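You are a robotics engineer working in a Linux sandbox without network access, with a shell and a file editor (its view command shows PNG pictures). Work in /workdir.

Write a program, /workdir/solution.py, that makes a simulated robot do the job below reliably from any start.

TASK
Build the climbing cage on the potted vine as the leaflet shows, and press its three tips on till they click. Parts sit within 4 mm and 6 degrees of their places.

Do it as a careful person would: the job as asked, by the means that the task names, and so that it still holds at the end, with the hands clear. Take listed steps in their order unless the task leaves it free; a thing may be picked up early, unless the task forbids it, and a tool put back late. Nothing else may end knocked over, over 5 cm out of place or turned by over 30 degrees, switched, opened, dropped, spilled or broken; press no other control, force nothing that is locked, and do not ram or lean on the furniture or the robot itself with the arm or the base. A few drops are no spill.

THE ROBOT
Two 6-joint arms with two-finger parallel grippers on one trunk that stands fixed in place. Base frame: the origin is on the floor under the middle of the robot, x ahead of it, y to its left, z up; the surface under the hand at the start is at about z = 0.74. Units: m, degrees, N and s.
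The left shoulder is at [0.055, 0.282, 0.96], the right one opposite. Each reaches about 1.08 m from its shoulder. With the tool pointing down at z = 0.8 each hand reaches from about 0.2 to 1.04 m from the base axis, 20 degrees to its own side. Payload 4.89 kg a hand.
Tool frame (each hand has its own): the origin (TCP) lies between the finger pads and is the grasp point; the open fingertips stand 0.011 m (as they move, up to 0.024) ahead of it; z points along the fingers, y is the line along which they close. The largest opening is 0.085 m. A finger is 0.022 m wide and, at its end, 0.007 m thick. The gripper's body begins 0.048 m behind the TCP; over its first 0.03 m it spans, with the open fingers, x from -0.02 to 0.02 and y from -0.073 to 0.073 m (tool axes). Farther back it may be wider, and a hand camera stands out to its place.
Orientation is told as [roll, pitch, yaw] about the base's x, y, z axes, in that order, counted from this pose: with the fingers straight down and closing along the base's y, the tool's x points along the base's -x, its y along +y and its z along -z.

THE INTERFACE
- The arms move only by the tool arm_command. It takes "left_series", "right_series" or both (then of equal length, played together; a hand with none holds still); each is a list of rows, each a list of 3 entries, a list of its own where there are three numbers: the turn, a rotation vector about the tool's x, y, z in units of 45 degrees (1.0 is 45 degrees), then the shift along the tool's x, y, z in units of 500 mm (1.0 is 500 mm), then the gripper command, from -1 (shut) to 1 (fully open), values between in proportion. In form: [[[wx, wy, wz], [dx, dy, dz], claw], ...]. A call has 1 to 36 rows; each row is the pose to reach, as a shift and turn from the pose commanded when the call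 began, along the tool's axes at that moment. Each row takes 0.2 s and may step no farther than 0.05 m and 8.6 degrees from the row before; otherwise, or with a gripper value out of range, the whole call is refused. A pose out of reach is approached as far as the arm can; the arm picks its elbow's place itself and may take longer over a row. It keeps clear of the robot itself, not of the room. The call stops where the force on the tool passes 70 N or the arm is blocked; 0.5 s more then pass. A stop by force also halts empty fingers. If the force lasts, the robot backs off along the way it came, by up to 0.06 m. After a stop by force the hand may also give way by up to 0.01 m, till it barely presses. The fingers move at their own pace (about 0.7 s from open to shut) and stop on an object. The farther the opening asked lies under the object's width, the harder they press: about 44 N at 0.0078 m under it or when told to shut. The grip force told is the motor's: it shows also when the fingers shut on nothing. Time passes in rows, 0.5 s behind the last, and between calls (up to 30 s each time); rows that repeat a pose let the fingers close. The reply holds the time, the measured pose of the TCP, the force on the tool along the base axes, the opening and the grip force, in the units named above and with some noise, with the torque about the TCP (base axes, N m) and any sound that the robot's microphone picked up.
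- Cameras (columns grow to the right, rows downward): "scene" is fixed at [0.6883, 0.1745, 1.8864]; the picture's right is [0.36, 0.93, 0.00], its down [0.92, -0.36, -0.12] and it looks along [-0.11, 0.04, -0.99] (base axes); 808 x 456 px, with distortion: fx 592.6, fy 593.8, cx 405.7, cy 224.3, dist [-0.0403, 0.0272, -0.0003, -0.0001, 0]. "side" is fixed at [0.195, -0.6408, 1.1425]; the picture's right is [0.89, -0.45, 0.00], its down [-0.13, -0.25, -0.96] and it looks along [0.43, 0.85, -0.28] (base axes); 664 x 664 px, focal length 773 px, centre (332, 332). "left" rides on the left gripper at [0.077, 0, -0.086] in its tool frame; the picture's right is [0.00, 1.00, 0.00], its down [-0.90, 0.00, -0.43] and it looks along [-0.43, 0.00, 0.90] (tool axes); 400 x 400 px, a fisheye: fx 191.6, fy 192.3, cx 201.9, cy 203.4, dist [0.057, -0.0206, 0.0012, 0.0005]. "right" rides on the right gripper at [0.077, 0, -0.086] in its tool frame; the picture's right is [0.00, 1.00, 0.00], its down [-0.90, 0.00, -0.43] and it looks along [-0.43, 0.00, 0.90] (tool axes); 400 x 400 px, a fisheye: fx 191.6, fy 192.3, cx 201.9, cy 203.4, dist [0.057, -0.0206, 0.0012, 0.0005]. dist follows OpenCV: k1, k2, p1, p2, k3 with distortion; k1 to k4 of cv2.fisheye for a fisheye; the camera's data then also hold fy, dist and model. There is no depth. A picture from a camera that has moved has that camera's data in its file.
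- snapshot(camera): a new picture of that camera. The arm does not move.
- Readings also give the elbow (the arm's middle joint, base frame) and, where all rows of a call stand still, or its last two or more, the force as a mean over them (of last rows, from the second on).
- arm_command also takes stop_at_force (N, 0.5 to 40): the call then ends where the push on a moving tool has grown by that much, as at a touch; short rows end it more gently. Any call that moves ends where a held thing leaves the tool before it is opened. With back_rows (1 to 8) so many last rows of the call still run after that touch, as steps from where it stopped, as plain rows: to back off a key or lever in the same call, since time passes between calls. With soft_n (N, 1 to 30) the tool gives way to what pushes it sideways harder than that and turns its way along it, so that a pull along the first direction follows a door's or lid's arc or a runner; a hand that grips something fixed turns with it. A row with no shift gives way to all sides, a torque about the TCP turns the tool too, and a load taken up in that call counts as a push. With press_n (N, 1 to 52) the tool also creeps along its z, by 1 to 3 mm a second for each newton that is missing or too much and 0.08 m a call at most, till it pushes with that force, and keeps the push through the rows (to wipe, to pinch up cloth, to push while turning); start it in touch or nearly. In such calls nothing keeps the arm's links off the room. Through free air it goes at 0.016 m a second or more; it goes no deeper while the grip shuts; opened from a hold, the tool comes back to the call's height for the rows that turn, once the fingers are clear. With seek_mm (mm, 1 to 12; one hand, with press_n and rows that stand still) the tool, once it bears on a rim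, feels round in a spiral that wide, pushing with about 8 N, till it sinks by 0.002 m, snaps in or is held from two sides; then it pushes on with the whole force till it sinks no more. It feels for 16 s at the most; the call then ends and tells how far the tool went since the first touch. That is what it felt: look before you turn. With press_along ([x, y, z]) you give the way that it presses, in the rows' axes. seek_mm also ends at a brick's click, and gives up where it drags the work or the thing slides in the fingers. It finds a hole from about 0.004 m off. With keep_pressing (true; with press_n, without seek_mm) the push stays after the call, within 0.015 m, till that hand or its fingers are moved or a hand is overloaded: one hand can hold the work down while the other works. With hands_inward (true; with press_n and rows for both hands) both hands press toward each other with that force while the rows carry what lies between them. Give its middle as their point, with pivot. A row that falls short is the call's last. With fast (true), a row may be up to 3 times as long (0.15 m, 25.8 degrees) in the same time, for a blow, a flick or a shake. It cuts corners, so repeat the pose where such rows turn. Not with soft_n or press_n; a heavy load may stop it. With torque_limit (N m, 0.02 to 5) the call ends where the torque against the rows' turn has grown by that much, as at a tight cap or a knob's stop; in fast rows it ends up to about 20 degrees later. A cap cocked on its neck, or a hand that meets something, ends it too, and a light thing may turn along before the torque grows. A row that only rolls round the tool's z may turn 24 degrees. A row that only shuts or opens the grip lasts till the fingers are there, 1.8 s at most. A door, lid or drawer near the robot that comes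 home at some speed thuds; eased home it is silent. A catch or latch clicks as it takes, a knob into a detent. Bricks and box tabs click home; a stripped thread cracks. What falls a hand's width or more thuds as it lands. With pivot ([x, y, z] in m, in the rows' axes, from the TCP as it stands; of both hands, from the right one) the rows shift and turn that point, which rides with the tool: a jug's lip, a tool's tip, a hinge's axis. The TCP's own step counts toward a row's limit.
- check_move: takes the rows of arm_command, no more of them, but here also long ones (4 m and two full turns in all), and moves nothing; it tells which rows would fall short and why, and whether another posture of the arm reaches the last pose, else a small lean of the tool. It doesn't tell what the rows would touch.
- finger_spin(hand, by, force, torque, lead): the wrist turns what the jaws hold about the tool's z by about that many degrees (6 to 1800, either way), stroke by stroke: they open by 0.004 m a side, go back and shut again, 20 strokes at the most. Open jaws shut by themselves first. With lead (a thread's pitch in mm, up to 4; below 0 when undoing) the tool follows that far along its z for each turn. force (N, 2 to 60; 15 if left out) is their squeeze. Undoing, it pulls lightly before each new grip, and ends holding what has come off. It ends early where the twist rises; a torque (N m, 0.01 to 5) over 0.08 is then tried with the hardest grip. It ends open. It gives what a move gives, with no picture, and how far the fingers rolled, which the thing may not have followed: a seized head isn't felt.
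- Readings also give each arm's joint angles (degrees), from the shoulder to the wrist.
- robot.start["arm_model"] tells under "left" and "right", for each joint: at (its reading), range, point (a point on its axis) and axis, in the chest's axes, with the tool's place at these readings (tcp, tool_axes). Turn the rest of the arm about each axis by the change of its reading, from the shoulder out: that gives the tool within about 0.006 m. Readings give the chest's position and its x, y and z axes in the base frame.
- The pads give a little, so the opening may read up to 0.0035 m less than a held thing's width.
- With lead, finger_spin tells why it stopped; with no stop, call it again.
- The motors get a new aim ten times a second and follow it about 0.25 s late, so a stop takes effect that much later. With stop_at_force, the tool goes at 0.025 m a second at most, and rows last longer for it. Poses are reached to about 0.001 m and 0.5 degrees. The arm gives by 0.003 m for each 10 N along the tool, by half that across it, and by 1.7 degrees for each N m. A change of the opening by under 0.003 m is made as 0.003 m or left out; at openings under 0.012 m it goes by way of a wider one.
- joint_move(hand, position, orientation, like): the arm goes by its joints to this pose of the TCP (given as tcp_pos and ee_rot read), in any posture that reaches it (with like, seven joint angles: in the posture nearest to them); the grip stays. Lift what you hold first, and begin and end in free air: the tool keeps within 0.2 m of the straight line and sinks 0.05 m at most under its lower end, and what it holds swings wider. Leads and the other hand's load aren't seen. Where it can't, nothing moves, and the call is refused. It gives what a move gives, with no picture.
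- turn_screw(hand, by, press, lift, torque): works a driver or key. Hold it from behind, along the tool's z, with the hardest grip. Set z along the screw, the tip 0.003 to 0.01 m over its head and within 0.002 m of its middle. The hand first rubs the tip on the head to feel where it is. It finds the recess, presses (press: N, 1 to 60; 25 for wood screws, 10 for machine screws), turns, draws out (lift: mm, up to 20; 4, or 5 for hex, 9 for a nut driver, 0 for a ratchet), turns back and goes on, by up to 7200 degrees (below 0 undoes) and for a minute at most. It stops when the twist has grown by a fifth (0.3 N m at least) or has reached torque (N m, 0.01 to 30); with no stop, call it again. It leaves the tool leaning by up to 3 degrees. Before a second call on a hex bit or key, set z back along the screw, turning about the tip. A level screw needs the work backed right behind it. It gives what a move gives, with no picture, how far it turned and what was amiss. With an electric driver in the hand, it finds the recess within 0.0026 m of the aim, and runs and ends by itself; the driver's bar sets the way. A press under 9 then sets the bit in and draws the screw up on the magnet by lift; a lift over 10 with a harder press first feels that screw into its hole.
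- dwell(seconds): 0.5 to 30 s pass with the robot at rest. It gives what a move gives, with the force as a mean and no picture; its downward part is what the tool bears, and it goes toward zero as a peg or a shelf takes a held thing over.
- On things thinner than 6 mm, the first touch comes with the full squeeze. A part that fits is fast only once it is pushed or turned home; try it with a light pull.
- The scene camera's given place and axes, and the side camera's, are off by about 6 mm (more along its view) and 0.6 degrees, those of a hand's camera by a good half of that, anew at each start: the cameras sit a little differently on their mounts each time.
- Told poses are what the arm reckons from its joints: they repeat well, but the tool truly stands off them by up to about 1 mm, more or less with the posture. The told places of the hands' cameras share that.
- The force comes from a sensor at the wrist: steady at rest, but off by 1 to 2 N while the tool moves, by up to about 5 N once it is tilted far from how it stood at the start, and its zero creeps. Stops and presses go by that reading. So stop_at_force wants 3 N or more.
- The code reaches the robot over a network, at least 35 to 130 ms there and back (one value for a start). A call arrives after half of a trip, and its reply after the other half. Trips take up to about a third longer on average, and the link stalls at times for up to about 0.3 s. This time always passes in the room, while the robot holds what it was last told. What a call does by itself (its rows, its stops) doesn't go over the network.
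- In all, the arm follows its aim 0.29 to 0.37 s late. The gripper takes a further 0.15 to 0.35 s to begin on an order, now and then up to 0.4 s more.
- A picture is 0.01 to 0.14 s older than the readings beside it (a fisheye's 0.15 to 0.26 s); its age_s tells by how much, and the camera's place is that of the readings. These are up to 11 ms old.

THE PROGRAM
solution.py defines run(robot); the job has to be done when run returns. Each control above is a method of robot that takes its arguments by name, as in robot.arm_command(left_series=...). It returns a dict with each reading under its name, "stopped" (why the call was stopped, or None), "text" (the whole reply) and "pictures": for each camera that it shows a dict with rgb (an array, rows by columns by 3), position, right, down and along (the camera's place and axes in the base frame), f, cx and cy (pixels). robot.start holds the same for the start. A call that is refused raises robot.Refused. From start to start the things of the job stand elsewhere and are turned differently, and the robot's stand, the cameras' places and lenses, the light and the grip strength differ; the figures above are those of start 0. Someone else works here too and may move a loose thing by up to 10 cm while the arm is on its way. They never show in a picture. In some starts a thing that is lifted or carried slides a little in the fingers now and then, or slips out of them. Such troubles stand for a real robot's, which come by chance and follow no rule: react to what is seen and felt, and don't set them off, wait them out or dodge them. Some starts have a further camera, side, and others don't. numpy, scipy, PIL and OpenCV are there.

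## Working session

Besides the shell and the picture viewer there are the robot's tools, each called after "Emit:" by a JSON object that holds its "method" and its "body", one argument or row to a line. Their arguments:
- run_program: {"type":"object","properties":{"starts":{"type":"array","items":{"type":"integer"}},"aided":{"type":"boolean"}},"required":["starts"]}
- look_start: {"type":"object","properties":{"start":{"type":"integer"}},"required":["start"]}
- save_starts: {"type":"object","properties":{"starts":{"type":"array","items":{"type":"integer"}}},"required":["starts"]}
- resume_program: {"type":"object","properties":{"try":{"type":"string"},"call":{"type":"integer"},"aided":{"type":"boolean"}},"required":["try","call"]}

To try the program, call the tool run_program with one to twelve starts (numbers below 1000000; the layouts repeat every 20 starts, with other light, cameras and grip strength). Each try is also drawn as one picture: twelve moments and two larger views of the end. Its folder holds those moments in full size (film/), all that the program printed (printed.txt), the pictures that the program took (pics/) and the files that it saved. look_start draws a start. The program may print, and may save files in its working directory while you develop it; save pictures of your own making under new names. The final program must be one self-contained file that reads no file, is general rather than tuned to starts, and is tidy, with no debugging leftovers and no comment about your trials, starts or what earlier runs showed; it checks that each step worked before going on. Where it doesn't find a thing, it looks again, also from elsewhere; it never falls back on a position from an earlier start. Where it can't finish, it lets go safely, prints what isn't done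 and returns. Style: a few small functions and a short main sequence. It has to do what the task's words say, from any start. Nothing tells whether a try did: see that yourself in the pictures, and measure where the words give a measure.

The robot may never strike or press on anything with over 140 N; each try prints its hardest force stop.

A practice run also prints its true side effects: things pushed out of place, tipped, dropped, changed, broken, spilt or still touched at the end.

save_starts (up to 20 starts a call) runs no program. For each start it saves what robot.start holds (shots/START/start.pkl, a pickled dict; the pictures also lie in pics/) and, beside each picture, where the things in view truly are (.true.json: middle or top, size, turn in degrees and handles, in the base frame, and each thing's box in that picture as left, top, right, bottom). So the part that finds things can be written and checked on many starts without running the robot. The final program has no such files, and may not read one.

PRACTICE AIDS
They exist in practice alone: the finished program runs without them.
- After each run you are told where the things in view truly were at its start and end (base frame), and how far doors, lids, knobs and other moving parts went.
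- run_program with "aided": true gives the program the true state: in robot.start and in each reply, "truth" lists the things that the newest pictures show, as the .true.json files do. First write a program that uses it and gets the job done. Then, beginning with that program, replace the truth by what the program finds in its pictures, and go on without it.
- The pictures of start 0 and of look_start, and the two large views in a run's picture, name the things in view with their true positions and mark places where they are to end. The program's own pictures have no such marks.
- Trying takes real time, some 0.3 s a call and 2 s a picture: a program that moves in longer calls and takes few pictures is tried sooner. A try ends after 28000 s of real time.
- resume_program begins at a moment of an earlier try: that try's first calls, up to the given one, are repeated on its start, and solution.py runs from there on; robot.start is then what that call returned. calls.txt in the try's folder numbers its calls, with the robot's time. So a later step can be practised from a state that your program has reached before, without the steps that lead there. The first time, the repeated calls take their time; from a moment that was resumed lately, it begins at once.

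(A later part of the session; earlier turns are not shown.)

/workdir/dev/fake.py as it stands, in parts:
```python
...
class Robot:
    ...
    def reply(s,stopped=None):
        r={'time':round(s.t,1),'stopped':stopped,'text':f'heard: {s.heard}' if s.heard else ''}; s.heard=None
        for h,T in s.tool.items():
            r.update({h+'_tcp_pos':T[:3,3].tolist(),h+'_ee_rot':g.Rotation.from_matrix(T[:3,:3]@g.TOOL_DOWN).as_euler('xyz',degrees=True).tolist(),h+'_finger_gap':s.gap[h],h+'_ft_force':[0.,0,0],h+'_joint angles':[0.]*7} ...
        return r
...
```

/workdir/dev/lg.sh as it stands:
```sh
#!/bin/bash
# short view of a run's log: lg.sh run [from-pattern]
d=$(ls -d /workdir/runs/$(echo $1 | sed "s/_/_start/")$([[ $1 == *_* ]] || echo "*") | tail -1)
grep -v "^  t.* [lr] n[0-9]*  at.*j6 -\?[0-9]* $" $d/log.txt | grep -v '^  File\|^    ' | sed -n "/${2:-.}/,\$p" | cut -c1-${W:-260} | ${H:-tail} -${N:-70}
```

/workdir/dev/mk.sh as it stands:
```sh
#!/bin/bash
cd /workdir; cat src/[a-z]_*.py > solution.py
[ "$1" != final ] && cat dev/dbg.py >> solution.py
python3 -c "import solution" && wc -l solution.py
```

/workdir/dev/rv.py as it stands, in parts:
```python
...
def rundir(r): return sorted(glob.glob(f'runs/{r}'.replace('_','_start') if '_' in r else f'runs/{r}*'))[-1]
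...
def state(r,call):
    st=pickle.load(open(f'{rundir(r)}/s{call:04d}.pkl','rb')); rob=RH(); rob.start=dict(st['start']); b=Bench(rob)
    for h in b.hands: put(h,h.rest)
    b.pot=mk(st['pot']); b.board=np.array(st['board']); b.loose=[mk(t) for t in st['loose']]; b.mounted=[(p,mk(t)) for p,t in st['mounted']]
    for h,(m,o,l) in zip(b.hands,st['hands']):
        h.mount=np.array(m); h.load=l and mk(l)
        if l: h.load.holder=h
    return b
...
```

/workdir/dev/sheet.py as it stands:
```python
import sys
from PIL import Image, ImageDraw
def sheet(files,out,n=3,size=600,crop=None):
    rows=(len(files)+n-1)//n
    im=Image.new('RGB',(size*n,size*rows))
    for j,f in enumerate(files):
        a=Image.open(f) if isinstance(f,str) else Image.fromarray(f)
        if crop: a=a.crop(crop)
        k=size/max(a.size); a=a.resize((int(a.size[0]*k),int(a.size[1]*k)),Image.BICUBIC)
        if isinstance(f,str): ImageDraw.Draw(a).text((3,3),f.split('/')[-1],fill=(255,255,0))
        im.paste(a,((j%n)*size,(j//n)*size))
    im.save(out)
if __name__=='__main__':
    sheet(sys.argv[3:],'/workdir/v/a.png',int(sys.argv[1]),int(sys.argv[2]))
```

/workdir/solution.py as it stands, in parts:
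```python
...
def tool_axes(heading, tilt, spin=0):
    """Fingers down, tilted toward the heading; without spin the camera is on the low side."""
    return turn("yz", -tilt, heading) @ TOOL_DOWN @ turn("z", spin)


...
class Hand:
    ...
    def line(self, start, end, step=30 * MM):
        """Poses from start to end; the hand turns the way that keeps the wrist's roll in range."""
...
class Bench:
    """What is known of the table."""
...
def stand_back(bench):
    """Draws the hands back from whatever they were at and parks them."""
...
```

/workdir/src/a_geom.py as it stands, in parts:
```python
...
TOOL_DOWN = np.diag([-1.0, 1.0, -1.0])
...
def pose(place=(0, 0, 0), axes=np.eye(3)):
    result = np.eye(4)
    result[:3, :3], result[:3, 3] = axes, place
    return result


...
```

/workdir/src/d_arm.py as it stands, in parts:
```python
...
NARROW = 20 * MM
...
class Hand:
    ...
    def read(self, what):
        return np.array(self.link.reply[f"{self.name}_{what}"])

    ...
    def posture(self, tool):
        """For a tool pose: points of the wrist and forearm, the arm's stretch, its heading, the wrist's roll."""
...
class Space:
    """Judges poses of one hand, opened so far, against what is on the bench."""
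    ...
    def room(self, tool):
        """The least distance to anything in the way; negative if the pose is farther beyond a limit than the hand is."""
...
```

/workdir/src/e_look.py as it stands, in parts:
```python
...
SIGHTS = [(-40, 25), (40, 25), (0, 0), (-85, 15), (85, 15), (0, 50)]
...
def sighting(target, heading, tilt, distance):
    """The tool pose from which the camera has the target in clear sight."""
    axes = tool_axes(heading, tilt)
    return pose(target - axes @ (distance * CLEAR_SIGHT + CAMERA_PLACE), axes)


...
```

Emit:
{"method": "run_program", "body": {
  "starts": [17,44,54,55,58,40,43,51,41,42,45,46],
  "aided": true
}}

```text
start 17: the program ran to its end; ended at 815 s after 456 calls; force stops 0; side effects: none; picture: runs/013_start17/film.png
truly, at the start (base frame, m): potted vine middle [0.574, 0.131, 0.825], turned 5.0 degrees; long stake middle [0.69, 0.001, 0.813], turned -86.0 degrees; long stake middle [0.695, -0.061, 0.813], turned -86.0 degrees; long stake middle [0.699, -0.122, 0.813], turned -86.0 degrees; cage hoop middle [0.65, 0.624, 0.755], turned 71.0 degrees; short stake middle [0.632, -0.003, 0.795], turned -86.0 degrees; short stake middle [0.637, -0.065, 0.795], turned -86.0 degrees; short stake middle [0.641, -0.127, 0.795], turned -86.0 degrees; cage hoop middle [0.656, 0.393, 0.755], turned -176.0 degrees; stake tip middle [0.598, 0.001, 0.759], turned 57.0 degrees; stake tip middle [0.572, -0.048, 0.759], turned 172.0 degrees; stake tip middle [0.544, -0.087, 0.756], turned 92.0 degrees; stake board middle [0.637, -0.065, 0.753], turned -86.0 degrees; hoop board middle [0.624, 0.505, 0.744], turned -91.0 degrees; yellow t-shirt middle [0.858, 0.074, 0.772], its own corners (two of the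 hem, then the upper outer ends) [[0.779, 0.07, 0.741], [0.851, 0.078, 0.741], [0.907, -0.024, 0.741], [0.803, 0.151, 0.741]], the middle of its top edge [0.942, 0.052, 0.745], 20% lying open; cage leaflet middle [0.89, 0.447, 0.873], turned -95.0 degrees
truly, at the end (base frame, m): potted vine middle [0.574, 0.131, 0.825], turned 5.0 degrees; long stake middle [0.529, 0.099, 0.894], turned -54.0 degrees; long stake middle [0.624, 0.108, 0.894], turned -88.0 degrees; long stake middle [0.569, 0.185, 0.894], turned -25.0 degrees; cage hoop middle [0.576, 0.129, 1.013], turned -24.0 degrees; short stake middle [0.528, 0.099, 0.988], turned -84.0 degrees; short stake middle [0.623, 0.108, 0.988], turned -89.0 degrees; short stake middle [0.568, 0.185, 0.988], turned -72.0 degrees; cage hoop middle [0.571, 0.129, 0.936], turned -144.0 degrees; stake tip middle [0.528, 0.099, 1.033], turned 121.0 degrees; stake tip middle [0.623, 0.108, 1.033], turned 121.0 degrees; stake tip middle [0.568, 0.185, 1.033], turned 137.0 degrees; hoop board middle [0.624, 0.505, 0.744], turned -91.0 degrees
The cage is built and its tips are pressed on.
troubles [] heard ['snap', 'snap', 'snap'] mounted 11 cpu 80

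start 44: the program ran to its end; ended at 759 s after 423 calls; force stops 0; side effects: none; picture: runs/013_start44/film.png
truly, at the start (base frame, m): potted vine middle [0.482, 0.174, 0.825], turned 146.0 degrees; long stake middle [0.648, -0.008, 0.813], turned -90.0 degrees; long stake middle [0.648, -0.07, 0.813], turned -90.0 degrees; long stake middle [0.648, -0.132, 0.813], turned -90.0 degrees; cage hoop middle [0.572, 0.599, 0.755], turned -3.0 degrees; short stake middle [0.59, -0.008, 0.795], turned -90.0 degrees; short stake middle [0.59, -0.07, 0.795], turned -90.0 degrees; short stake middle [0.59, -0.132, 0.795], turned -90.0 degrees; cage hoop middle [0.563, 0.443, 0.755], turned -3.0 degrees; stake tip middle [0.619, 0.039, 0.752], turned -171.0 degrees; stake tip middle [0.526, -0.035, 0.759], turned -170.0 degrees; stake tip middle [0.693, 0.023, 0.75], turned 10.0 degrees; stake board middle [0.59, -0.07, 0.753], turned -90.0 degrees; hoop board middle [0.569, 0.521, 0.744], turned -93.0 degrees; cage leaflet middle [0.848, 0.5, 0.873], turned -94.0 degrees; tea towel middle [0.806, -0.232, 0.763], its own corners [[0.816, -0.094, 0.741], [0.737, -0.239, 0.741], [0.878, -0.34, 0.741], [0.884, -0.2, 0.752]], 23% lying open
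truly, at the end (base frame, m): potted vine middle [0.545, 0.14, 0.825], turned 145.0 degrees; long stake middle [0.648, -0.008, 0.813], turned -90.0 degrees; long stake middle [0.599, 0.135, 0.894], turned 173.0 degrees; long stake middle [0.345, -0.126, 0.748], turned 48.0 degrees; cage hoop middle [0.572, 0.599, 0.755], turned -3.0 degrees; short stake middle [0.59, -0.008, 0.795], turned -90.0 degrees; short stake middle [0.59, -0.07, 0.795], turned -90.0 degrees; short stake middle [0.59, -0.132, 0.795], turned -90.0 degrees; cage hoop middle [0.563, 0.443, 0.755], turned -3.0 degrees; stake tip middle [0.619, 0.039, 0.752], turned -171.0 degrees; stake tip middle [0.526, -0.035, 0.759], turned -170.0 degrees; stake tip middle [0.693, 0.023, 0.75], turned 10.0 degrees; hoop board middle [0.569, 0.521, 0.744], turned -93.0 degrees
Setback: the right hand did not get there: None.
Setback: the long stake is not where it was.
Setback: the long stake is not where it was.
Setback: the long stake is not where it was.
Setback: the long stake is not where it was.
Setback: the long stake is not where it was.
Not mounted: long stake, long stake, hoop, short stake, short stake, short stake, hoop, tip, tip, tip.
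troubles ['#83', '#84', '#178', '#239', '#300', '#361', '#422'] heard None mounted 1 cpu 107

start 54: the program ran to its end; ended at 781 s after 433 calls; force stops 0; side effects: none; picture: runs/013_start54/film.png
truly, at the start (base frame, m): potted vine middle [0.644, 0.124, 0.825], turned -114.0 degrees; long stake middle [0.748, -0.058, 0.813], turned -90.0 degrees; long stake middle [0.748, -0.12, 0.813], turned -90.0 degrees; long stake middle [0.748, -0.182, 0.813], turned -90.0 degrees; cage hoop middle [0.663, 0.543, 0.755], turned -130.0 degrees; short stake middle [0.69, -0.058, 0.795], turned -90.0 degrees; short stake middle [0.69, -0.12, 0.795], turned -90.0 degrees; short stake middle [0.69, -0.182, 0.795], turned -90.0 degrees; cage hoop middle [0.677, 0.35, 0.755], turned 1.0 degrees; stake tip middle [0.62, -0.193, 0.759], turned 15.0 degrees; stake tip middle [0.585, -0.069, 0.75], turned 36.0 degrees; stake tip middle [0.692, -0.246, 0.75], turned -122.0 degrees; hoop board middle [0.677, 0.428, 0.744], turned -89.0 degrees; stake board middle [0.69, -0.12, 0.753], turned -90.0 degrees
truly, at the end (base frame, m): potted vine middle [0.644, 0.124, 0.825], turned -114.0 degrees; long stake middle [0.598, 0.091, 0.894], turned -56.0 degrees; long stake middle [0.694, 0.101, 0.894], turned -96.0 degrees; long stake middle [0.638, 0.178, 0.894], turned -13.0 degrees; cage hoop middle [0.641, 0.121, 1.013], turned -144.0 degrees; short stake middle [0.598, 0.091, 0.988], turned -75.0 degrees; short stake middle [0.693, 0.101, 0.988], turned -80.0 degrees; short stake middle [0.639, 0.178, 0.988], turned -90.0 degrees; cage hoop middle [0.642, 0.127, 0.936], turned 96.0 degrees; stake tip middle [0.693, 0.101, 1.033], turned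 118.0 degrees; stake tip middle [0.599, 0.092, 1.033], turned 57.0 degrees; stake tip middle [0.639, 0.178, 1.033], turned -61.0 degrees; hoop board middle [0.677, 0.428, 0.744], turned -89.0 degrees
The cage is built and its tips are pressed on.
troubles [] heard ['snap', 'snap', 'snap'] mounted 11 cpu 79

start 55: the program ran to its end; ended at 635 s after 363 calls; force stops 0; side effects: none; picture: runs/013_start55/film.png
truly, at the start (base frame, m): potted vine middle [0.482, 0.077, 0.825], turned -3.0 degrees; long stake middle [0.66, -0.12, 0.813], turned -94.0 degrees; long stake middle [0.655, -0.181, 0.813], turned -94.0 degrees; long stake middle [0.651, -0.243, 0.813], turned -94.0 degrees; cage hoop middle [0.536, 0.52, 0.753], turned 120.0 degrees; short stake middle [0.602, -0.115, 0.795], turned -94.0 degrees; short stake middle [0.598, -0.177, 0.795], turned -94.0 degrees; short stake middle [0.593, -0.239, 0.795], turned -94.0 degrees; cage hoop middle [0.522, 0.303, 0.755], turned -68.0 degrees; stake tip middle [0.544, -0.111, 0.763], turned -94.0 degrees; stake tip middle [0.535, -0.197, 0.759], turned -174.0 degrees; stake tip middle [0.516, -0.237, 0.759], turned -20.0 degrees; stake board middle [0.598, -0.177, 0.753], turned -94.0 degrees; yellow t-shirt middle [0.808, -0.026, 0.772], its own corners (two of the hem, then the upper outer ends) [[0.729, -0.03, 0.741], [0.801, -0.022, 0.741], [0.857, -0.124, 0.741], [0.753, 0.051, 0.741]], the middle of its top edge [0.892, -0.048, 0.745], 20% lying open; tea towel middle [0.806, -0.332, 0.763], its own corners [[0.816, -0.194, 0.741], [0.737, -0.339, 0.741], [0.878, -0.44, 0.741], [0.884, -0.3, 0.752]], 23% lying open; hoop board middle [0.582, 0.368, 0.744], turned -92.0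 degrees
truly, at the end (base frame, m): potted vine middle [0.567, 0.038, 0.825], turned -4.0 degrees; long stake middle [0.517, 0.014, 0.894], turned -70.0 degrees; long stake middle [0.612, 0.006, 0.894], turned -100.0 degrees; long stake middle [0.571, 0.093, 0.894], turned -20.0 degrees; cage hoop middle [0.536, 0.52, 0.753], turned 121.0 degrees; short stake middle [0.602, -0.115, 0.795], turned -94.0 degrees; short stake middle [0.598, -0.177, 0.795], turned -94.0 degrees; short stake middle [0.593, -0.239, 0.795], turned -94.0 degrees; cage hoop middle [0.437, 0.511, 0.756], turned -49.0 degrees; stake tip middle [0.544, -0.111, 0.763], turned -94.0 degrees; stake tip middle [0.535, -0.197, 0.759], turned -174.0 degrees; stake tip middle [0.516, -0.237, 0.759], turned -20.0 degrees; hoop board middle [0.582, 0.368, 0.744], turned -92.0 degrees; stake board middle [0.598, -0.177, 0.753], turned -94.0 degrees
Setback: the left hand did not get there: stopped in row 17 (left hand): the held thing left the tool; the commanded pose is now the measured one.
Setback: the left hand did not get there: None.
Setback: the left hand did not get there: None.
Setback: the left hand did not get there: None.
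Setback: the left hand did not get there: None.
Not mounted: hoop, short stake, short stake, short stake, hoop, tip, tip, tip.
troubles ['#181', '#184', '#230', '#274', '#318', '#362'] heard ['thud'] mounted 3 cpu 100

start 58: the program ran to its end; ended at 793 s after 430 calls; force stops 0; side effects: none; picture: runs/013_start58/film.png
truly, at the start (base frame, m): potted vine middle [0.606, 0.137, 0.825], turned 91.0 degrees; long stake middle [0.648, -0.058, 0.813], turned -90.0 degrees; long stake middle [0.648, -0.12, 0.813], turned -90.0 degrees; long stake middle [0.648, -0.182, 0.813], turned -90.0 degrees; cage hoop middle [0.614, 0.519, 0.755], turned -170.0 degrees; short stake middle [0.59, -0.058, 0.795], turned -90.0 degrees; short stake middle [0.59, -0.12, 0.795], turned -90.0 degrees; short stake middle [0.59, -0.182, 0.795], turned -90.0 degrees; cage hoop middle [0.538, 0.361, 0.755], turned 72.0 degrees; stake tip middle [0.444, -0.151, 0.75], turned 178.0 degrees; stake tip middle [0.537, -0.083, 0.759], turned -96.0 degrees; stake tip middle [0.521, -0.239, 0.75], turned 116.0 degrees; tea towel middle [0.806, -0.282, 0.763], its own corners [[0.816, -0.143, 0.741], [0.737, -0.289, 0.741], [0.878, -0.389, 0.741], [0.884, -0.25, 0.752]], 23% lying open; hoop board middle [0.58, 0.415, 0.744], turned -90.0 degrees; stake board middle [0.59, -0.12, 0.753], turned -90.0 degrees; yellow t-shirt middle [0.808, 0.025, 0.772], its own corners (two of the hem, then the upper outer ends) [[0.729, 0.02, 0.741], [0.801, 0.029, 0.741], [0.857, -0.074, 0.741], [0.753, 0.101, 0.741]], the middle of its top edge [0.892, 0.002, 0.745], 20% lying open
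truly, at the end (base frame, m): potted vine middle [0.606, 0.137, 0.825], turned 91.0 degrees; long stake middle [0.551, 0.135, 0.894], turned -95.0 degrees; long stake middle [0.635, 0.089, 0.894], turned 13.0 degrees; long stake middle [0.633, 0.184, 0.894], turned -60.0 degrees; cage hoop middle [0.603, 0.135, 1.013], turned -179.0 degrees; short stake middle [0.552, 0.135, 0.988], turned -62.0 degrees; short stake middle [0.635, 0.089, 0.988], turned -78.0 degrees; short stake middle [0.633, 0.184, 0.988], turned -77.0 degrees; cage hoop middle [0.608, 0.14, 0.936], turned 61.0 degrees; stake tip middle [0.634, 0.089, 1.033], turned -169.0 degrees; stake tip middle [0.552, 0.135, 1.033], turned 164.0 degrees; stake tip middle [0.633, 0.184, 1.033], turned 109.0 degrees; hoop board middle [0.58, 0.415, 0.744], turned -90.0 degrees; stake board middle [0.59, -0.12, 0.753], turned -90.0 degrees
The cage is built and its tips are pressed on.
troubles [] heard ['snap', 'snap', 'snap'] mounted 11 cpu 73

start 40: the program ran to its end; ended at 799 s after 441 calls; force stops 0; side effects: none; picture: runs/013_start40/film.png
truly, at the start (base frame, m): potted vine middle [0.599, 0.157, 0.825], turned 26.0 degrees; long stake middle [0.648, -0.008, 0.813], turned -90.0 degrees; long stake middle [0.648, -0.07, 0.813], turned -90.0 degrees; long stake middle [0.648, -0.132, 0.813], turned -90.0 degrees; cage hoop middle [0.597, 0.622, 0.755], turned 136.0 degrees; short stake middle [0.59, -0.008, 0.795], turned -90.0 degrees; short stake middle [0.59, -0.07, 0.795], turned -90.0 degrees; short stake middle [0.59, -0.132, 0.795], turned -90.0 degrees; cage hoop middle [0.538, 0.393, 0.755], turned 108.0 degrees; stake tip middle [0.521, -0.039, 0.759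], turned -158.0 degrees; stake tip middle [0.494, -0.087, 0.753], turned -96.0 degrees; stake tip middle [0.672, -0.18, 0.75], turned -155.0 degrees; hoop board middle [0.579, 0.468, 0.744], turned -90.0 degrees; stake board middle [0.59, -0.07, 0.753], turned -90.0 degrees; yellow t-shirt middle [0.808, 0.074, 0.772], its own corners (two of the hem, then the upper outer ends) [[0.729, 0.07, 0.741], [0.801, 0.078, 0.741], [0.857, -0.024, 0.741], [0.753, 0.151, 0.741]], the middle of its top edge [0.892, 0.052, 0.745], 20% lying open; cage leaflet middle [0.83, 0.454, 0.873], turned -91.0 degrees
truly, at the end (base frame, m): potted vine middle [0.599, 0.157, 0.825], turned 26.0 degrees; long stake middle [0.568, 0.112, 0.894], turned -35.0 degrees; long stake middle [0.575, 0.206, 0.894], turned -49.0 degrees; long stake middle [0.654, 0.153, 0.894], turned -124.0 degrees; cage hoop middle [0.598, 0.16, 1.013], turned 116.0 degrees; short stake middle [0.568, 0.112, 0.988], turned -79.0 degrees; short stake middle [0.576, 0.206, 0.988], turned -62.0 degrees; short stake middle [0.655, 0.153, 0.988], turned -81.0 degrees; cage hoop middle [0.596, 0.16, 0.936], turned 116.0 degrees; stake tip middle [0.568, 0.112, 1.033], turned 151.0 degrees; stake tip middle [0.576, 0.206, 1.033], turned 135.0 degrees; stake tip middle [0.655, 0.153, 1.033], turned 85.0 degrees; hoop board middle [0.579, 0.468, 0.744], turned -90.0 degrees
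The cage is built and its tips are pressed on.
troubles [] heard ['snap', 'snap', 'snap'] mounted 11 cpu 75

start 43: the program ran to its end; ended at 1084 s after 594 calls; force stops 0; side effects: cage tip1 is still touched; picture: runs/013_start43/film.png
truly, at the start (base frame, m): potted vine middle [0.616, 0.251, 0.825], turned -40.0 degrees; long stake middle [0.748, 0.092, 0.813], turned -90.0 degrees; long stake middle [0.748, 0.03, 0.813], turned -90.0 degrees; long stake middle [0.748, -0.032, 0.813], turned -90.0 degrees; cage hoop middle [0.67, 0.652, 0.755], turned 114.0 degrees; short stake middle [0.69, 0.092, 0.795], turned -90.0 degrees; short stake middle [0.69, 0.03, 0.795], turned -90.0 degrees; short stake middle [0.69, -0.032, 0.795], turned -90.0 degrees; cage hoop middle [0.66, 0.462, 0.755], turned -55.0 degrees; stake tip middle [0.718, -0.086, 0.75], turned 86.0 degrees; stake tip middle [0.785, 0.001, 0.753], turned 96.0 degrees; stake tip middle [0.651, -0.034, 0.759], turned -105.0 degrees; hoop board middle [0.659, 0.577, 0.744], turned -82.0 degrees; stake board middle [0.69, 0.03, 0.753], turned -90.0 degrees; tea towel middle [0.906, -0.132, 0.763], its own corners [[0.916, 0.006, 0.741], [0.837, -0.139, 0.741], [0.978, -0.24, 0.741], [0.984, -0.1, 0.752]], 23% lying open
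truly, at the end (base frame, m): potted vine middle [0.616, 0.251, 0.825], turned -40.0 degrees; long stake middle [0.634, 0.199, 0.894], turned 21.0 degrees; long stake middle [0.561, 0.26, 0.894], turned -129.0 degrees; long stake middle [0.651, 0.293, 0.894], turned -59.0 degrees; cage hoop middle [0.618, 0.253, 1.013], turned 51.0 degrees; short stake middle [0.561, 0.26, 0.988], turned -71.0 degrees; short stake middle [0.634, 0.199, 0.988], turned -76.0 degrees; short stake middle [0.65, 0.292, 0.988], turned -70.0 degrees; cage hoop middle [0.617, 0.246, 0.936], turned -70.0 degrees; stake tip middle [0.65, 0.292, 1.033], turned 177.0 degrees; stake tip middle [0.398, -0.33, 1.053], turned -83.0 degrees; stake tip middle [0.634, 0.199, 1.033], turned 137.0 degrees; hoop board middle [0.659, 0.577, 0.744], turned -82.0 degrees
Setback: the tip is not where it was.
Setback: there is no room to mount the tip.
Setback: there is no room to lay the tip down.
Setback: there is no room to lay the tip down.
Setback: there is no room to lay the tip down.
Setback: there is no room to lay the tip down.
Not mounted: tip.
troubles ['#331', '#494', '#508', '#528', '#548', '#568', '#588', '#591'] heard ['snap', 'snap'] mounted 10 cpu 151

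start 51: the program ran to its end; ended at 883 s after 477 calls; force stops 0; side effects: none; picture: runs/013_start51/film.png
truly, at the start (base frame, m): potted vine middle [0.506, 0.232, 0.825], turned -55.0 degrees; long stake middle [0.648, 0.042, 0.813], turned -90.0 degrees; long stake middle [0.648, -0.02, 0.813], turned -90.0 degrees; long stake middle [0.648, -0.082, 0.813], turned -90.0 degrees; cage hoop middle [0.609, 0.634, 0.755], turned 0.0 degrees; short stake middle [0.59, 0.042, 0.795], turned -90.0 degrees; short stake middle [0.59, -0.02, 0.795], turned -90.0 degrees; short stake middle [0.59, -0.082, 0.795], turned -90.0 degrees; cage hoop middle [0.531, 0.452, 0.755], turned -82.0 degrees; stake tip middle [0.558, 0.029, 0.759], turned 80.0 degrees; stake tip middle [0.531, 0.09, 0.75], turned 84.0 degrees; stake tip middle [0.607, -0.128, 0.752], turned -12.0 degrees; cage leaflet middle [0.848, 0.474, 0.873], turned -94.0 degrees; stake board middle [0.59, -0.02, 0.753], turned -90.0 degrees; hoop board middle [0.578, 0.527, 0.744], turned -89.0 degrees; yellow t-shirt middle [0.808, 0.124, 0.772], its own corners (two of the hem, then the upper outer ends) [[0.729, 0.12, 0.741], [0.801, 0.128, 0.741], [0.857, 0.026, 0.741], [0.753, 0.201, 0.741]], the middle of its top edge [0.892, 0.102, 0.745], 20% lying open
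truly, at the end (base frame, m): potted vine middle [0.506, 0.232, 0.825], turned -55.0 degrees; long stake middle [0.511, 0.177, 0.894], turned 6.0 degrees; long stake middle [0.456, 0.256, 0.894], turned -145.0 degrees; long stake middle [0.551, 0.264, 0.894], turned -71.0 degrees; cage hoop middle [0.506, 0.229, 1.013], turned -85.0 degrees; short stake middle [0.51, 0.177, 0.988], turned -73.0 degrees; short stake middle [0.457, 0.255, 0.988], turned -73.0 degrees; short stake middle [0.551, 0.265, 0.988], turned -70.0 degrees; cage hoop middle [0.507, 0.228, 0.936], turned -84.0 degrees; stake tip middle [0.457, 0.255, 1.033], turned 134.0 degrees; stake tip middle [0.51, 0.177, 1.033], turned 86.0 degrees; stake tip middle [0.551, 0.265, 1.033], turned 167.0 degrees; hoop board middle [0.578, 0.527, 0.744], turned -89.0 degrees
The cage is built and its tips are pressed on.
troubles ['#393'] heard ['snap', 'snap', 'snap'] mounted 11 cpu 88

start 41: the program ran to its end; ended at 1557 s after 843 calls; force stops 0; side effects: none; picture: runs/013_start41/film.png
truly, at the start (base frame, m): potted vine middle [0.59, 0.17, 0.825], turned -133.0 degrees; long stake middle [0.648, -0.008, 0.813], turned -90.0 degrees; long stake middle [0.648, -0.07, 0.813], turned -90.0 degrees; long stake middle [0.648, -0.132, 0.813], turned -90.0 degrees; cage hoop middle [0.556, 0.623, 0.755], turned 150.0 degrees; short stake middle [0.59, -0.008, 0.795], turned -90.0 degrees; short stake middle [0.59, -0.07, 0.795], turned -90.0 degrees; short stake middle [0.59, -0.132, 0.795], turned -90.0 degrees; cage hoop middle [0.551, 0.363, 0.755], turned -178.0 degrees; stake tip middle [0.498, 0.01, 0.757], turned 97.0 degrees; stake tip middle [0.548, -0.049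, 0.759], turned -56.0 degrees; stake tip middle [0.596, 0.05, 0.75], turned -72.0 degrees; stake board middle [0.59, -0.07, 0.753], turned -90.0 degrees; tea towel middle [0.806, -0.232, 0.763], its own corners [[0.816, -0.094, 0.741], [0.737, -0.239, 0.741], [0.878, -0.34, 0.741], [0.884, -0.2, 0.752]], 23% lying open; yellow t-shirt middle [0.808, 0.074, 0.772], its own corners (two of the hem, then the upper outer ends) [[0.729, 0.07, 0.741], [0.801, 0.078, 0.741], [0.857, -0.024, 0.741], [0.753, 0.151, 0.741]], the middle of its top edge [0.892, 0.052, 0.745], 20% lying open; hoop board middle [0.573, 0.472, 0.744], turned -91.0 degrees
truly, at the end (base frame, m): potted vine middle [0.59, 0.17, 0.825], turned -133.0 degrees; long stake middle [0.537, 0.154, 0.894], turned -74.0 degrees; long stake middle [0.63, 0.133, 0.894], turned -119.0 degrees; long stake middle [0.603, 0.224, 0.894], turned -42.0 degrees; cage hoop middle [0.591, 0.174, 1.013], turned 77.0 degrees; short stake middle [0.537, 0.154, 0.988], turned -64.0 degrees; short stake middle [0.629, 0.133, 0.988], turned -88.0 degrees; short stake middle [0.602, 0.223, 0.988], turned -64.0 degrees; cage hoop middle [0.586, 0.169, 0.936], turned -163.0 degrees; stake tip middle [0.629, 0.133, 1.033], turned 118.0 degrees; stake tip middle [0.602, 0.223, 1.033], turned 87.0 degrees; stake tip middle [0.512, 0.171, 0.75], turned -162.0 degrees; hoop board middle [0.573, 0.472, 0.744], turned -91.0 degrees
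Setback: the left hand did not get there: stopped in row 9 (left hand): the held thing left the tool; the commanded pose is now the measured one.
Setback: the hoop won't go on.
Setback: the right hand did not get there: stopped in row 9 (right hand): the held thing left the tool; the commanded pose is now the measured one.
Setback: there is no room to take a tip.
Setback: there is no room to take a tip.
Setback: there is no room to take a tip.
Setback: there is no room to take a tip.
Not mounted: tip.
troubles ['#186', '#189', '#250', '#281', '#357', '#618', '#675', '#731', '#787', '#842'] heard ['thud', 'snap', 'snap', 'thud'] mounted 10 cpu 188

start 42: the program ran to its end; ended at 838 s after 449 calls; force stops 0; side effects: none; picture: runs/013_start42/film.png
truly, at the start (base frame, m): potted vine middle [0.587, 0.21, 0.825], turned 89.0 degrees; long stake middle [0.7, 0.055, 0.813], turned -92.0 degrees; long stake middle [0.698, -0.007, 0.813], turned -92.0 degrees; long stake middle [0.697, -0.069, 0.813], turned -92.0 degrees; cage hoop middle [0.669, 0.622, 0.755], turned -161.0 degrees; short stake middle [0.642, 0.056, 0.795], turned -92.0 degrees; short stake middle [0.64, -0.006, 0.795], turned -92.0 degrees; short stake middle [0.639, -0.068, 0.795], turned -92.0 degrees; cage hoop middle [0.644, 0.407, 0.755], turned -144.0 degrees; stake tip middle [0.538, -0.014, 0.75], turned 111.0 degrees; stake tip middle [0.578, -0.086, 0.759], turned 43.0 degrees; stake tip middle [0.602, 0.079, 0.759], turned -87.0 degrees; stake board middle [0.64, -0.006, 0.753], turned -92.0 degrees; rack rail middle [0.855, 0.125, 1.386], turned -90.0 degrees; bored cork middle [0.875, 0.359, 1.4], turned -90.0 degrees; name plate middle [0.825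, 0.44, 1.41], turned -90.0 degrees
truly, at the end (base frame, m): potted vine middle [0.587, 0.21, 0.825], turned 89.0 degrees; long stake middle [0.533, 0.21, 0.894], turned -94.0 degrees; long stake middle [0.614, 0.161, 0.894], turned 10.0 degrees; long stake middle [0.615, 0.257, 0.894], turned -54.0 degrees; cage hoop middle [0.584, 0.21, 1.013], turned 179.0 degrees; short stake middle [0.533, 0.209, 0.988], turned -82.0 degrees; short stake middle [0.614, 0.162, 0.988], turned -90.0 degrees; short stake middle [0.615, 0.256, 0.988], turned -75.0 degrees; cage hoop middle [0.584, 0.21, 0.936], turned 179.0 degrees; stake tip middle [0.614, 0.162, 1.033], turned -169.0 degrees; stake tip middle [0.615, 0.256, 1.033], turned 103.0 degrees; stake tip middle [0.533, 0.209, 1.033], turned -174.0 degrees; hoop board middle [0.635, 0.511, 0.744], turned -92.0 degrees
The cage is built and its tips are pressed on.
troubles [] heard ['snap', 'snap', 'snap'] mounted 11 cpu 81

start 45: the program ran to its end; ended at 917 s after 494 calls; force stops 0; side effects: none; picture: runs/013_start45/film.png
truly, at the start (base frame, m): potted vine middle [0.603, 0.175, 0.825], turned -89.0 degrees; long stake middle [0.648, 0.042, 0.813], turned -90.0 degrees; long stake middle [0.648, -0.02, 0.813], turned -90.0 degrees; long stake middle [0.648, -0.082, 0.813], turned -90.0 degrees; cage hoop middle [0.59, 0.593, 0.755], turned 9.0 degrees; short stake middle [0.59, 0.042, 0.795], turned -90.0 degrees; short stake middle [0.59, -0.02, 0.795], turned -90.0 degrees; short stake middle [0.59, -0.082, 0.795], turned -90.0 degrees; cage hoop middle [0.576, 0.395, 0.755], turned -100.0 degrees; stake tip middle [0.703, -0.015, 0.75], turned -92.0 degrees; stake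 tip middle [0.478, -0.064, 0.75], turned 44.0 degrees; stake tip middle [0.557, -0.064, 0.759], turned 172.0 degrees; tea towel middle [0.806, -0.182, 0.763], its own corners [[0.816, -0.043, 0.741], [0.737, -0.189, 0.741], [0.878, -0.289, 0.741], [0.884, -0.15, 0.752]], 23% lying open; stake board middle [0.59, -0.02, 0.753], turned -90.0 degrees; name plate middle [0.775, 0.44, 1.41], turned -90.0 degrees; bored cork middle [0.825, 0.359, 1.4], turned -90.0 degrees
truly, at the end (base frame, m): potted vine middle [0.603, 0.175, 0.825], turned -89.0 degrees; long stake middle [0.577, 0.127, 0.894], turned -32.0 degrees; long stake middle [0.574, 0.222, 0.894], turned -107.0 degrees; long stake middle [0.658, 0.176, 0.894], turned -117.0 degrees; cage hoop middle [0.607, 0.175, 1.013], turned 1.0 degrees; short stake middle [0.576, 0.126, 0.988], turned -91.0 degrees; short stake middle [0.574, 0.222, 0.988], turned -74.0 degrees; short stake middle [0.658, 0.177, 0.988], turned -91.0 degrees; cage hoop middle [0.601, 0.171, 0.936], turned -118.0 degrees; stake tip middle [0.577, 0.126, 1.033], turned 148.0 degrees; stake tip middle [0.574, 0.222, 1.033], turned 156.0 degrees; stake tip middle [0.658, 0.177, 1.033], turned 101.0 degrees; hoop board middle [0.604, 0.516, 0.744], turned -81.0 degrees
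Setback: the hoop is not where it was.
The cage is built and its tips are pressed on.
troubles ['#299'] heard ['snap', 'snap', 'snap'] mounted 11 cpu 91

start 46: the program ran to its end; ended at 967 s after 515 calls; force stops 0; side effects: none; picture: runs/013_start46/film.png
truly, at the start (base frame, m): potted vine middle [0.481, 0.075, 0.825], turned 88.0 degrees; long stake middle [0.648, -0.058, 0.813], turned -90.0 degrees; long stake middle [0.648, -0.12, 0.813], turned -90.0 degrees; long stake middle [0.648, -0.182, 0.813], turned -90.0 degrees; cage hoop middle [0.536, 0.565, 0.753], turned -27.0 degrees; short stake middle [0.59, -0.058, 0.795], turned -90.0 degrees; short stake middle [0.59, -0.12, 0.795], turned -90.0 degrees; short stake middle [0.59, -0.182, 0.795], turned -90.0 degrees; cage hoop middle [0.606, 0.321, 0.755], turned 20.0 degrees; stake tip middle [0.532, -0.058, 0.763], turned -90.0 degrees; stake tip middle [0.711, -0.214, 0.75], turned 167.0 degrees; stake tip middle [0.556, -0.17, 0.759], turned 13.0 degrees; stake board middle [0.59, -0.12, 0.753], turned -90.0 degrees; name plate middle [0.775, 0.34, 1.41], turned -90.0 degrees; tea towel middle [0.806, -0.282, 0.763], its own corners [[0.816, -0.144, 0.741], [0.737, -0.289, 0.741], [0.878, -0.39, 0.741], [0.884, -0.25, 0.752]], 23% lying open; cage leaflet middle [0.835, 0.419, 0.873], turned -92.0 degrees
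truly, at the end (base frame, m): potted vine middle [0.481, 0.075, 0.825], turned 88.0 degrees; long stake middle [0.426, 0.077, 0.894], turned -95.0 degrees; long stake middle [0.506, 0.026, 0.894], turned 12.0 degrees; long stake middle [0.51, 0.122, 0.894], turned -52.0 degrees; cage hoop middle [0.483, 0.072, 1.013], turned -63.0 degrees; short stake middle [0.425, 0.077, 0.988], turned -77.0 degrees; short stake middle [0.506, 0.026, 0.988], turned -85.0 degrees; short stake middle [0.511, 0.122, 0.988], turned -66.0 degrees; cage hoop middle [0.482, 0.071, 0.936], turned -62.0 degrees; stake tip middle [0.425, 0.077, 1.033], turned -92.0 degrees; stake tip middle [0.511, 0.122, 1.033], turned -38.0 degrees; stake tip middle [0.506, 0.026, 1.033], turned 119.0 degrees; hoop board middle [0.58, 0.415, 0.744], turned -90.0 degrees; stake board middle [0.59, -0.12, 0.753], turned -90.0 degrees
truly, parts that move: brown carton back top flap turns from 90 (shut) to 0 (open) degrees: 0 at the start, 0 to 0 on the way, 0 at the end; brown carton left top flap turns from 90 (shut) to 0 (open) degrees: 0 at the start, 0 to 0 on the way, 0 at the end; brown carton front top flap turns from 90 (shut) to 0 (open) degrees: 0 at the start, 0 to 0 on the way, 0 at the end
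Setback: the tip is not where it was.
The cage is built and its tips are pressed on.
troubles ['#406'] heard ['snap', 'snap', 'snap'] mounted 11 cpu 100
```

```bash
cd /workdir; H=head N=14 W=300 dev/lg.sh 013_44 "== fetch"; echo ...; grep -n "#8[0-4] " runs/013_start44/log.txt | cut -c1-220; echo; H=head N=30 W=260 dev/lg.sh 013_44 "#17[0-9]"
```

```text
== fetch #67 long stake
== inspect #67 right long stake [ 648.3 -130.4  749.4] lean 0.1/-134 m0.88/1059
 find#14 long stake [21, 22]  [ 648.  -130.5  750.2] lean 0.2/-70 m0.95/322
== take #74 right long stake [ 648.  -130.5  750.2] lean 0.2/-70 m0.95/1059
 fit#15 [23] long stake [ 647.8 -130.7  749.6] lean 0.3/-131 m0.98/213 moved [-0.2 -0.1 -0.6] 0.3deg
  t147.8 #79 r n9 {'stop_at_force': 6} at [ 644.1 -133.1  835.6] err [-0.1  0.   0.1] F[-0.4  1.   0.6] gap 27.2 j6 -17 
== mount #80 right
== try_on #82 right
!! TROUBLE try_on the right hand did not get there: None
!! TROUBLE mount the right hand did not get there: None
== build #84
== locate_pot #87
 fit#16 [24, 25] potted vine [543.8 139.4 740. ] lean 0.0/139 m0.65/147 moved [0.2 0.4 0. ] 0.0deg
 fit#17 [24, 25] potted vine [622.2 -50.3 740. ] lean 0.0/9 m0.36/81 moved [ 0.5  0.9 -0. ] 0.0deg
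...
60:  t149.4 #80 r n1  at [ 644.  -133.1  835.6] err [-0.1  0.   0. ] F[-0.4  0.8  0.5] gap 15.6 j6 -17 
61:== mount #80 right
62:  t151.6 #81 r n7  at [ 643.9 -133.1  860.2] err [-0.1  0.  -0.4] F[-0.3  0.7 -0.9] gap 15.6 j6 -17 
63:  t152.9 #82 r n3  at [ 643.9 -133.1  885.9] err [0.  0.  0.7] F[-0.4  1.1 -1.1] gap 15.6 j6 -17 
64:== try_on #82 right
65:  t157.5 #83 r n18  at [535.9 170.2 987.3] err [ 1.6  0.5 16.3] F[ 1.  -2.  30.1] gap 15.6 j6 48 
67:  t159.6 #84 r n7  at [536.2 170.3 996.3] err [  0.3   0.1 -16. ] F[ 0.1  1.8 -0.7] gap 15.6 j6 48 
298: find#80 short stake [117, 118, 119]  [589.9  -6.9 749.1] lean 0.4/6 m0.89/295;  [590.  -68.7 748.7] lean 0.4/2 m0.86/276;  [ 590.3 -130.3  748.9] lean 0.3/-26 m0.86/275
299: find#81 long stake [117, 118, 119]  [647.3  -6.8 750.5] lean 0.2/-4 m0.96/413;  [647.5  -6.9 851.5] lean 179.8/98 m0.77/296
300: find#82 tip [117, 118, 119]  [528.4 -47.8 760.8] lean 93.9/100 m0.99/174;  [621.1  28.6 759.9] lean 123.5/99 m0.96/98;  [700.4  25.8 739.2] lean 41.8/149 m0.91/90
305: find#83 long stake [120, 121] 
307: find#84 long stake [120, 121, 122] 

== build #178
== locate_pot #179
 fit#36 [50, 51, 52, 53] [543.8 140.2 740.1] 0.55/226 | long stake [598.3 135.  830. ] lean 0.2/134 m0.87/309 moved [-0.   0.7  0. ] 0.2deg
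 fit#37 [50, 51, 52, 53] [543.9 140.3 740.1] 0.54/219 | long stake [598.4 135.1 830. ] lean 0.1/145 m0.89/308 moved [-1.2 -0.4  0. ] 0.1deg
== check_pot #192 left
 fit#38 [54, 55, 56] [544.2 139.7 740.1] 0.61/244 | long stake [598.7 134.7 830.3] lean 0.1/67 m0.93/363 moved [-2.6 -0.4  0.3] 0.1deg
 fit#39 [54, 55, 56] [544.  139.7 740.1] 0.61/245 | long stake [598.4 134.7 830.3] lean 0.1/64 m0.93/360 moved [-0.2 -0.4  0.3] 0.1deg
== locate_parts #201
 find#40 hoop [57, 58, 59]  [559.3 443.1 749.1] lean 0.3/5 m0.95/1283;  [567.7 598.9 749.1] lean 0.2/20 m0.93/962
 find#41 short stake [60, 61, 62]  [589.9  -7.3 749.5] lean 0.8/49 m0.91/289;  [ 590.4 -130.3  749.4] lean 0.3/-17 m0.89/267;  [589.9 -69.  749. ] lean 0.8/39 m0.85/263
 find#42 long stake [60, 61, 62]  [647.5  -6.6 750.4] lean 0.1/-97 m0.98/426;  [647.3  -7.  851.2] lean 179.9/89 m0.81/322
 find#43 tip [60, 61, 62]  [528.5 -47.9 760.6] lean 92.4/100 m0.98/178;  [619.   46.  747.4] lean 53.8/-83 m0.96/96;  [682.7  28.5 760.7] lean 133.3/-24 m0.91/80
== fetch #220 long stake
== inspect #220 right long stake [647.3  -7.  851.2] lean 179.9/89 m0.81/322
 find#44 long stake [63, 64] 
 find#45 long stake [63, 64, 65] 
 find#46 long stake [63, 64, 65, 66] 
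 find#47 long stake [63, 64, 65, 66, 67] 
 find#48 long stake [63, 64, 65, 66, 67, 68] 
!! TROUBLE fetch the long stake is not where it was
== build #239
== locate_pot #240
 fit#49 [69, 70, 71, 72] [543.6 140.2 740.1] 0.51/220 | long stake [598.1 135.1 830. ] lean 0.1/176 m0.89/302 moved [ 0.1 -0.3 -0. ] 0.1deg
 fit#50 [69, 70, 71, 72] [543.7 140.1 740. ] 0.52/220 | long stake [598.2 135.1 829.9] lean 0.1/180 m0.89/304 moved [-0.8  0.3 -0.1] 0.1deg
== check_pot #253 left
 fit#51 [73, 74, 75] [544.6 139.3 740.1] 0.71/290 | long stake [599.  134.3 830.3] lean 0.1/93 m0.90/361 moved [-4.1  0.7  0.3] 0.1deg
 fit#52 [73, 74, 75] [544.1 139.4 740.1] 0.70/281 | long stake [598.5 134.4 830.3] lean 0.1/89 m0.90/359 moved [ 0.1 -0.6  0.3] 0.1deg
== locate_parts #262
 find#53 hoop [76, 77, 78]  [559.2 443.  748.9] lean 0.3/-9 m0.95/1287;  [567.6 599.  748.9] lean 0.1/8 m0.94/964
 find#54 short stake [79, 80, 81]  [589.9  -7.  749.4] lean 0.5/28 m0.90/286;  [ 590.5 -130.4  748.8] lean 0.4/-18 m0.91/278;  [590.  -68.4 749.3] lean 0.3/-4 m0.84/255
```

```bash
cd /workdir; grep -n "#1\(7[89]\|8[0-5]\) \|#2\(2[6-9]\|30\) \|TROUBLE" runs/013_start55/log.txt | cut -c1-250 | head -24
```

```text
144:  t322.0 #178 l n7  at [487.2 263.6 801.9] err [-0.1 -0.1  0.4] F[ 0.4  1.3 -0.5] gap 8.3 j6 -36 
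145:  t323.3 #179 l n3  at [487.5 263.6 826.9] err [0.3 0.  0. ] F[ 0.   1.4 -0.3] gap 8.3 j6 -36 
146:== try_on #179 left
147:  t327.7 #180 l n17  at [ 560.2  -16.7 1012.1] err [-1.2 -0.   0.1] F[-0.5  1.3  0.1] gap 8.3 j6 24 
148:  t331.9 #181 r n20  at [ 370.    33.2 1119.1] err [-74.9 -37.1  38.1] F[-0.3 -0.2 -2.4] gap 20.1 j6 67 
149:!! TROUBLE try_on the right hand did not get there: None
150:  t334.0 #182 l n7  at [ 560.4  -16.7 1036.6] err [ 0.  -0.4 -0.4] F[-0.1  1.8 -0.2] gap 8.3 j6 24 
151:  t335.3 #183 l n3  at [ 560.3  -16.7 1061.8] err [-0.1  0.   0.2] F[ 0.3  1.5 -0.3] gap 8.3 j6 24 
152:== check_pot #183 right
154:  t339.2 #184 l n19  at [ 422.1  439.7 1078.4] err [ 22.1 -70.3  -1.6] F[0.6 0.7 0.4] gap 0.0 j6 -26 |stopped in row 17 (left hand): the held thing left the tool; the commanded pose is now the measured one
155:!! TROUBLE check_pot the left hand did not get there: stopped in row 17 (left hand): the held thing left the tool; the commanded pose is now the measured one
157:  t340.7 #185 l n1  at [ 422.2  439.8 1078.5] err [0.1 0.1 0.1] F[0.5 0.6 0.4] gap 20.1 j6 -26 
187:  t406.6 #226 r n6  at [ 580.7 -373.3  945.8] err [ 0.  -0.7  1. ] F[ 0.7 -1.2 -1.1] gap 20.1 j6 0 
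190:== fetch #228 hoop
191:== search #228 hoop
192:  t412.4 #229 r n8  at [ 398.8 -330.4 1078.7] err [-1.2 -0.4 -1.3] F[ 0.4 -1.   0.4] gap 20.1 j6 -8 
193:  t414.2 #230 l n8  at [ 317.3  429.3 1037.5] err [55.1 53.1 27.7] F[-1.7  2.6  1.3] gap 20.1 j6 -68 
194:!! TROUBLE search the left hand did not get there: None
231:!! TROUBLE search the left hand did not get there: None
268:!! TROUBLE search the left hand did not get there: None
305:!! TROUBLE search the left hand did not get there: None
```

```bash
cd /workdir; ls runs/013_start55 | grep -v "pkl" ; grep -n "^ *\(181\|230\)\b" runs/013_start55/calls.txt | cut -c1-600; head -c 600 runs/013_start55/calls.txt; cat > /tmp/a.py <<'E'
exec(open('/workdir/dev/rv.py').read().split("if __name__")[0])
import glob
r='013_55'; print(sorted(int(f[-8:-4]) for f in glob.glob(rundir(r)+'/s0*.pkl')))
b=state(r,228); h=b.hands[0]
for c in ([.33,.56,.78],[.33,.34,.78]):
  c=np.array(c); heading=h.posture(pose(c,TOOL_DOWN))[2]
  for sw,t in SIGHTS:
    for d in (.23,.29,.35):
        T=sighting(c,heading+sw,t,d); j,st,hd,roll=h.posture(T); print(sw,t,d,(T[:3,3]*1e3).round(),'wrist',(j[0]*1e3).round(),round(st,3),round(hd),round(roll),round(Space(b,h,NARROW).room(T),3))
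  break
print(h.base, b.link.reply['arm_model']['left'])
E
python3 /tmp/a.py
```

```text
calls.txt
film
film.png
log.txt
pics
printed.txt
solution.py
181:181 331.9 s arm_command
230:230 414.2 s arm_command
1 1.9 s arm_command
2 5.7 s arm_command
3 8.8 s arm_command
4 9.8 s dwell
5 9.9 s snapshot
6 11.8 s arm_command
7 12.9 s dwell
8 12.9 s snapshot
9 17.1 s arm_command
10 19.4 s arm_command
11 20.4 s dwell
12 20.5 s snapshot
13 22.4 s arm_command
14 23.5 s dwell
15 23.5 s snapshot
16 27.5 s arm_command
17 28.6 s dwell
18 28.6 s snapshot
19 32.6 s arm_command
20 33.6 s dwell
21 33.7 s snapshot
22 36.5 s arm_command
23 37.5 s dwell
24 37.5 s snapshot
25 40.0 s arm_command
26 41.0 s dwell
27 41.1 s snapshot
28 42.8 s arm_command
29 43.9 s dwell
30 43.9 s snapshot
31 45.7 s arm_command
32 46.8 s dwe[0, 67, 74, 80, 99, 107, 113, 132, 140, 146, 164, 171, 177, 184, 228, 230, 272, 274, 316, 318, 360]
-40 25 0.23 [309. 555. 926.] wrist [ 210.  531. 1146.] 0.172 82 -67 -1.0
-40 25 0.29 [277. 547. 976.] wrist [ 177.  523. 1196.] 0.234 100 -86 -1.0
-40 25 0.35 [ 245.  539. 1026.] wrist [ 145.  516. 1246.] 0.318 131 -120 0.306
40 25 0.23 [331. 539. 926.] wrist [ 338.  437. 1146.] 0.22 32 59 -1.0
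40 25 0.29 [333. 505. 976.] wrist [ 340.  403. 1196.] 0.264 25 66 -1.0
40 25 0.35 [ 335.  472. 1026.] wrist [ 342.  370. 1246.] 0.314 18 74 0.278
0 0 0.23 [355. 594. 922.] wrist [ 355.  594. 1164.] 0.297 54 0 0.189
0 0 0.29 [350. 587. 981.] wrist [ 350.  587. 1223.] 0.335 54 0 0.239
0 0 0.35 [ 345.  580. 1040.] wrist [ 345.  580. 1282.] 0.378 54 0 0.292
-85 15 0.23 [334. 558. 928.] wrist [ 280.  590. 1162.] 0.251 66 -98 -1.0
-85 15 0.29 [313. 570. 983.] wrist [ 260.  603. 1217.] 0.296 72 -104 0.259
-85 15 0.35 [ 293.  583. 1038.] wrist [ 239.  616. 1272.] 0.346 78 -110 0.317
85 15 0.23 [327. 563. 928.] wrist [ 374.  521. 1162.] 0.287 42 97 -1.0
85 15 0.29 [345. 547. 983.] wrist [ 392.  505. 1217.] 0.339 37 101 0.239
85 15 0.35 [ 363.  531. 1038.] wrist [ 410.  490. 1272.] 0.394 33 106 0.278
0 50 0.23 [282. 495. 904.] wrist [ 172.  346. 1059.] 0.053 49 3 -1.0
0 50 0.29 [251. 453. 935.] wrist [ 141.  304. 1090.] 0.068 17 26 -1.0
0 50 0.35 [221. 412. 966.] wrist [ 111.  263. 1122.] 0.126 -18 62 -1.0
[0.06 0.42 0.96] {'at': [20.37, 12.89, 0.0, 91.28, 104.21, 90.02, 20.37], 'range': [[-170.0, 170.0], [-95.0, 112.0], [0.0, 0.0], [2.0, 164.0], [-66.0, 273.0], [-170.0, 170.0], [-175.0, 175.0]], 'point': [[0.06, 0.42, 0.0], [0.012, 0.2906, 0.0], [0.012, 0.2906, 0.0], [0.1465, 0.3804, 0.4143], [0.5028, 0.2482, 0.3183], [0.4586, 0.1291, 0.3183], [0.5524, 0.0943, 0.2184]], 'axis': [[0.0, 0.0, -1.0], [0.348, 0.9375, 0.0], [0.0, 0.0, 0.0], [0.348, 0.9375, 0.0], [-0.348, -0.9375, 0.0], [0.9375, -0.348, 0.0006], [-0.0007, -0.0001, 1.0]], 'slides': [False, False, False, False, False, False, False], 'tcp': [0.5525, 0.0943, 0.0763], 'tool_axes': [[-1.0, 0.0, -0.0007], [0.0, 1.0, 0.0001], [0.0007, 0.0001, -1.0]]}
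```

```bash
cd /workdir; dev/mk.sh final; cat >> solution.py <<'E'

def run(robot):
    import pickle
    bench = Bench(robot); stand_back(bench); rng = np.random.default_rng(0); out = []
    for hand in bench.hands:
        space = Space(bench, hand, NARROW); n = 0
        while n < 330:
            T = pose([rng.uniform(.25, .8), rng.uniform(-.05, .78) if hand.side > 0 else rng.uniform(-.45, .42), rng.uniform(.8, 1.15)],
                     tool_axes(rng.uniform(-130, 130), rng.uniform(0, 66), rng.choice([0, 0, 0, 90, -90, 180])))
            if space.room(T) < 0.03: continue
            st = hand.posture(T)[1]; w = hand.posture(T)[0][0]
            if n % 3 and st > .42 and np.linalg.norm((w - hand.base)[:2]) > .3: continue
            path = hand.line(hand.tool, T)
            if len(path) > 36 or min(space.room(p) for p in path) < 0.02: continue
            steps = [np.linalg.inv(hand.tool) @ g for g in path]
            rows = [[(Rotation.from_matrix(s[:3, :3]).as_rotvec(degrees=True) / 45).tolist(), (s[:3, 3] / 0.5).tolist(), 0] for s in steps]
            try: r = robot.check_move(**{hand.name + '_series': rows})
            except robot.Refused as e: r = {'text': 'REFUSED ' + str(e)}
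            out.append((hand.name, path, {k: v for k, v in r.items() if k != 'pictures'})); n += 1
    pickle.dump(out, open('checks.pkl', 'wb'))
    print(out[0][2])
E
```

```text
1242 solution.py
```

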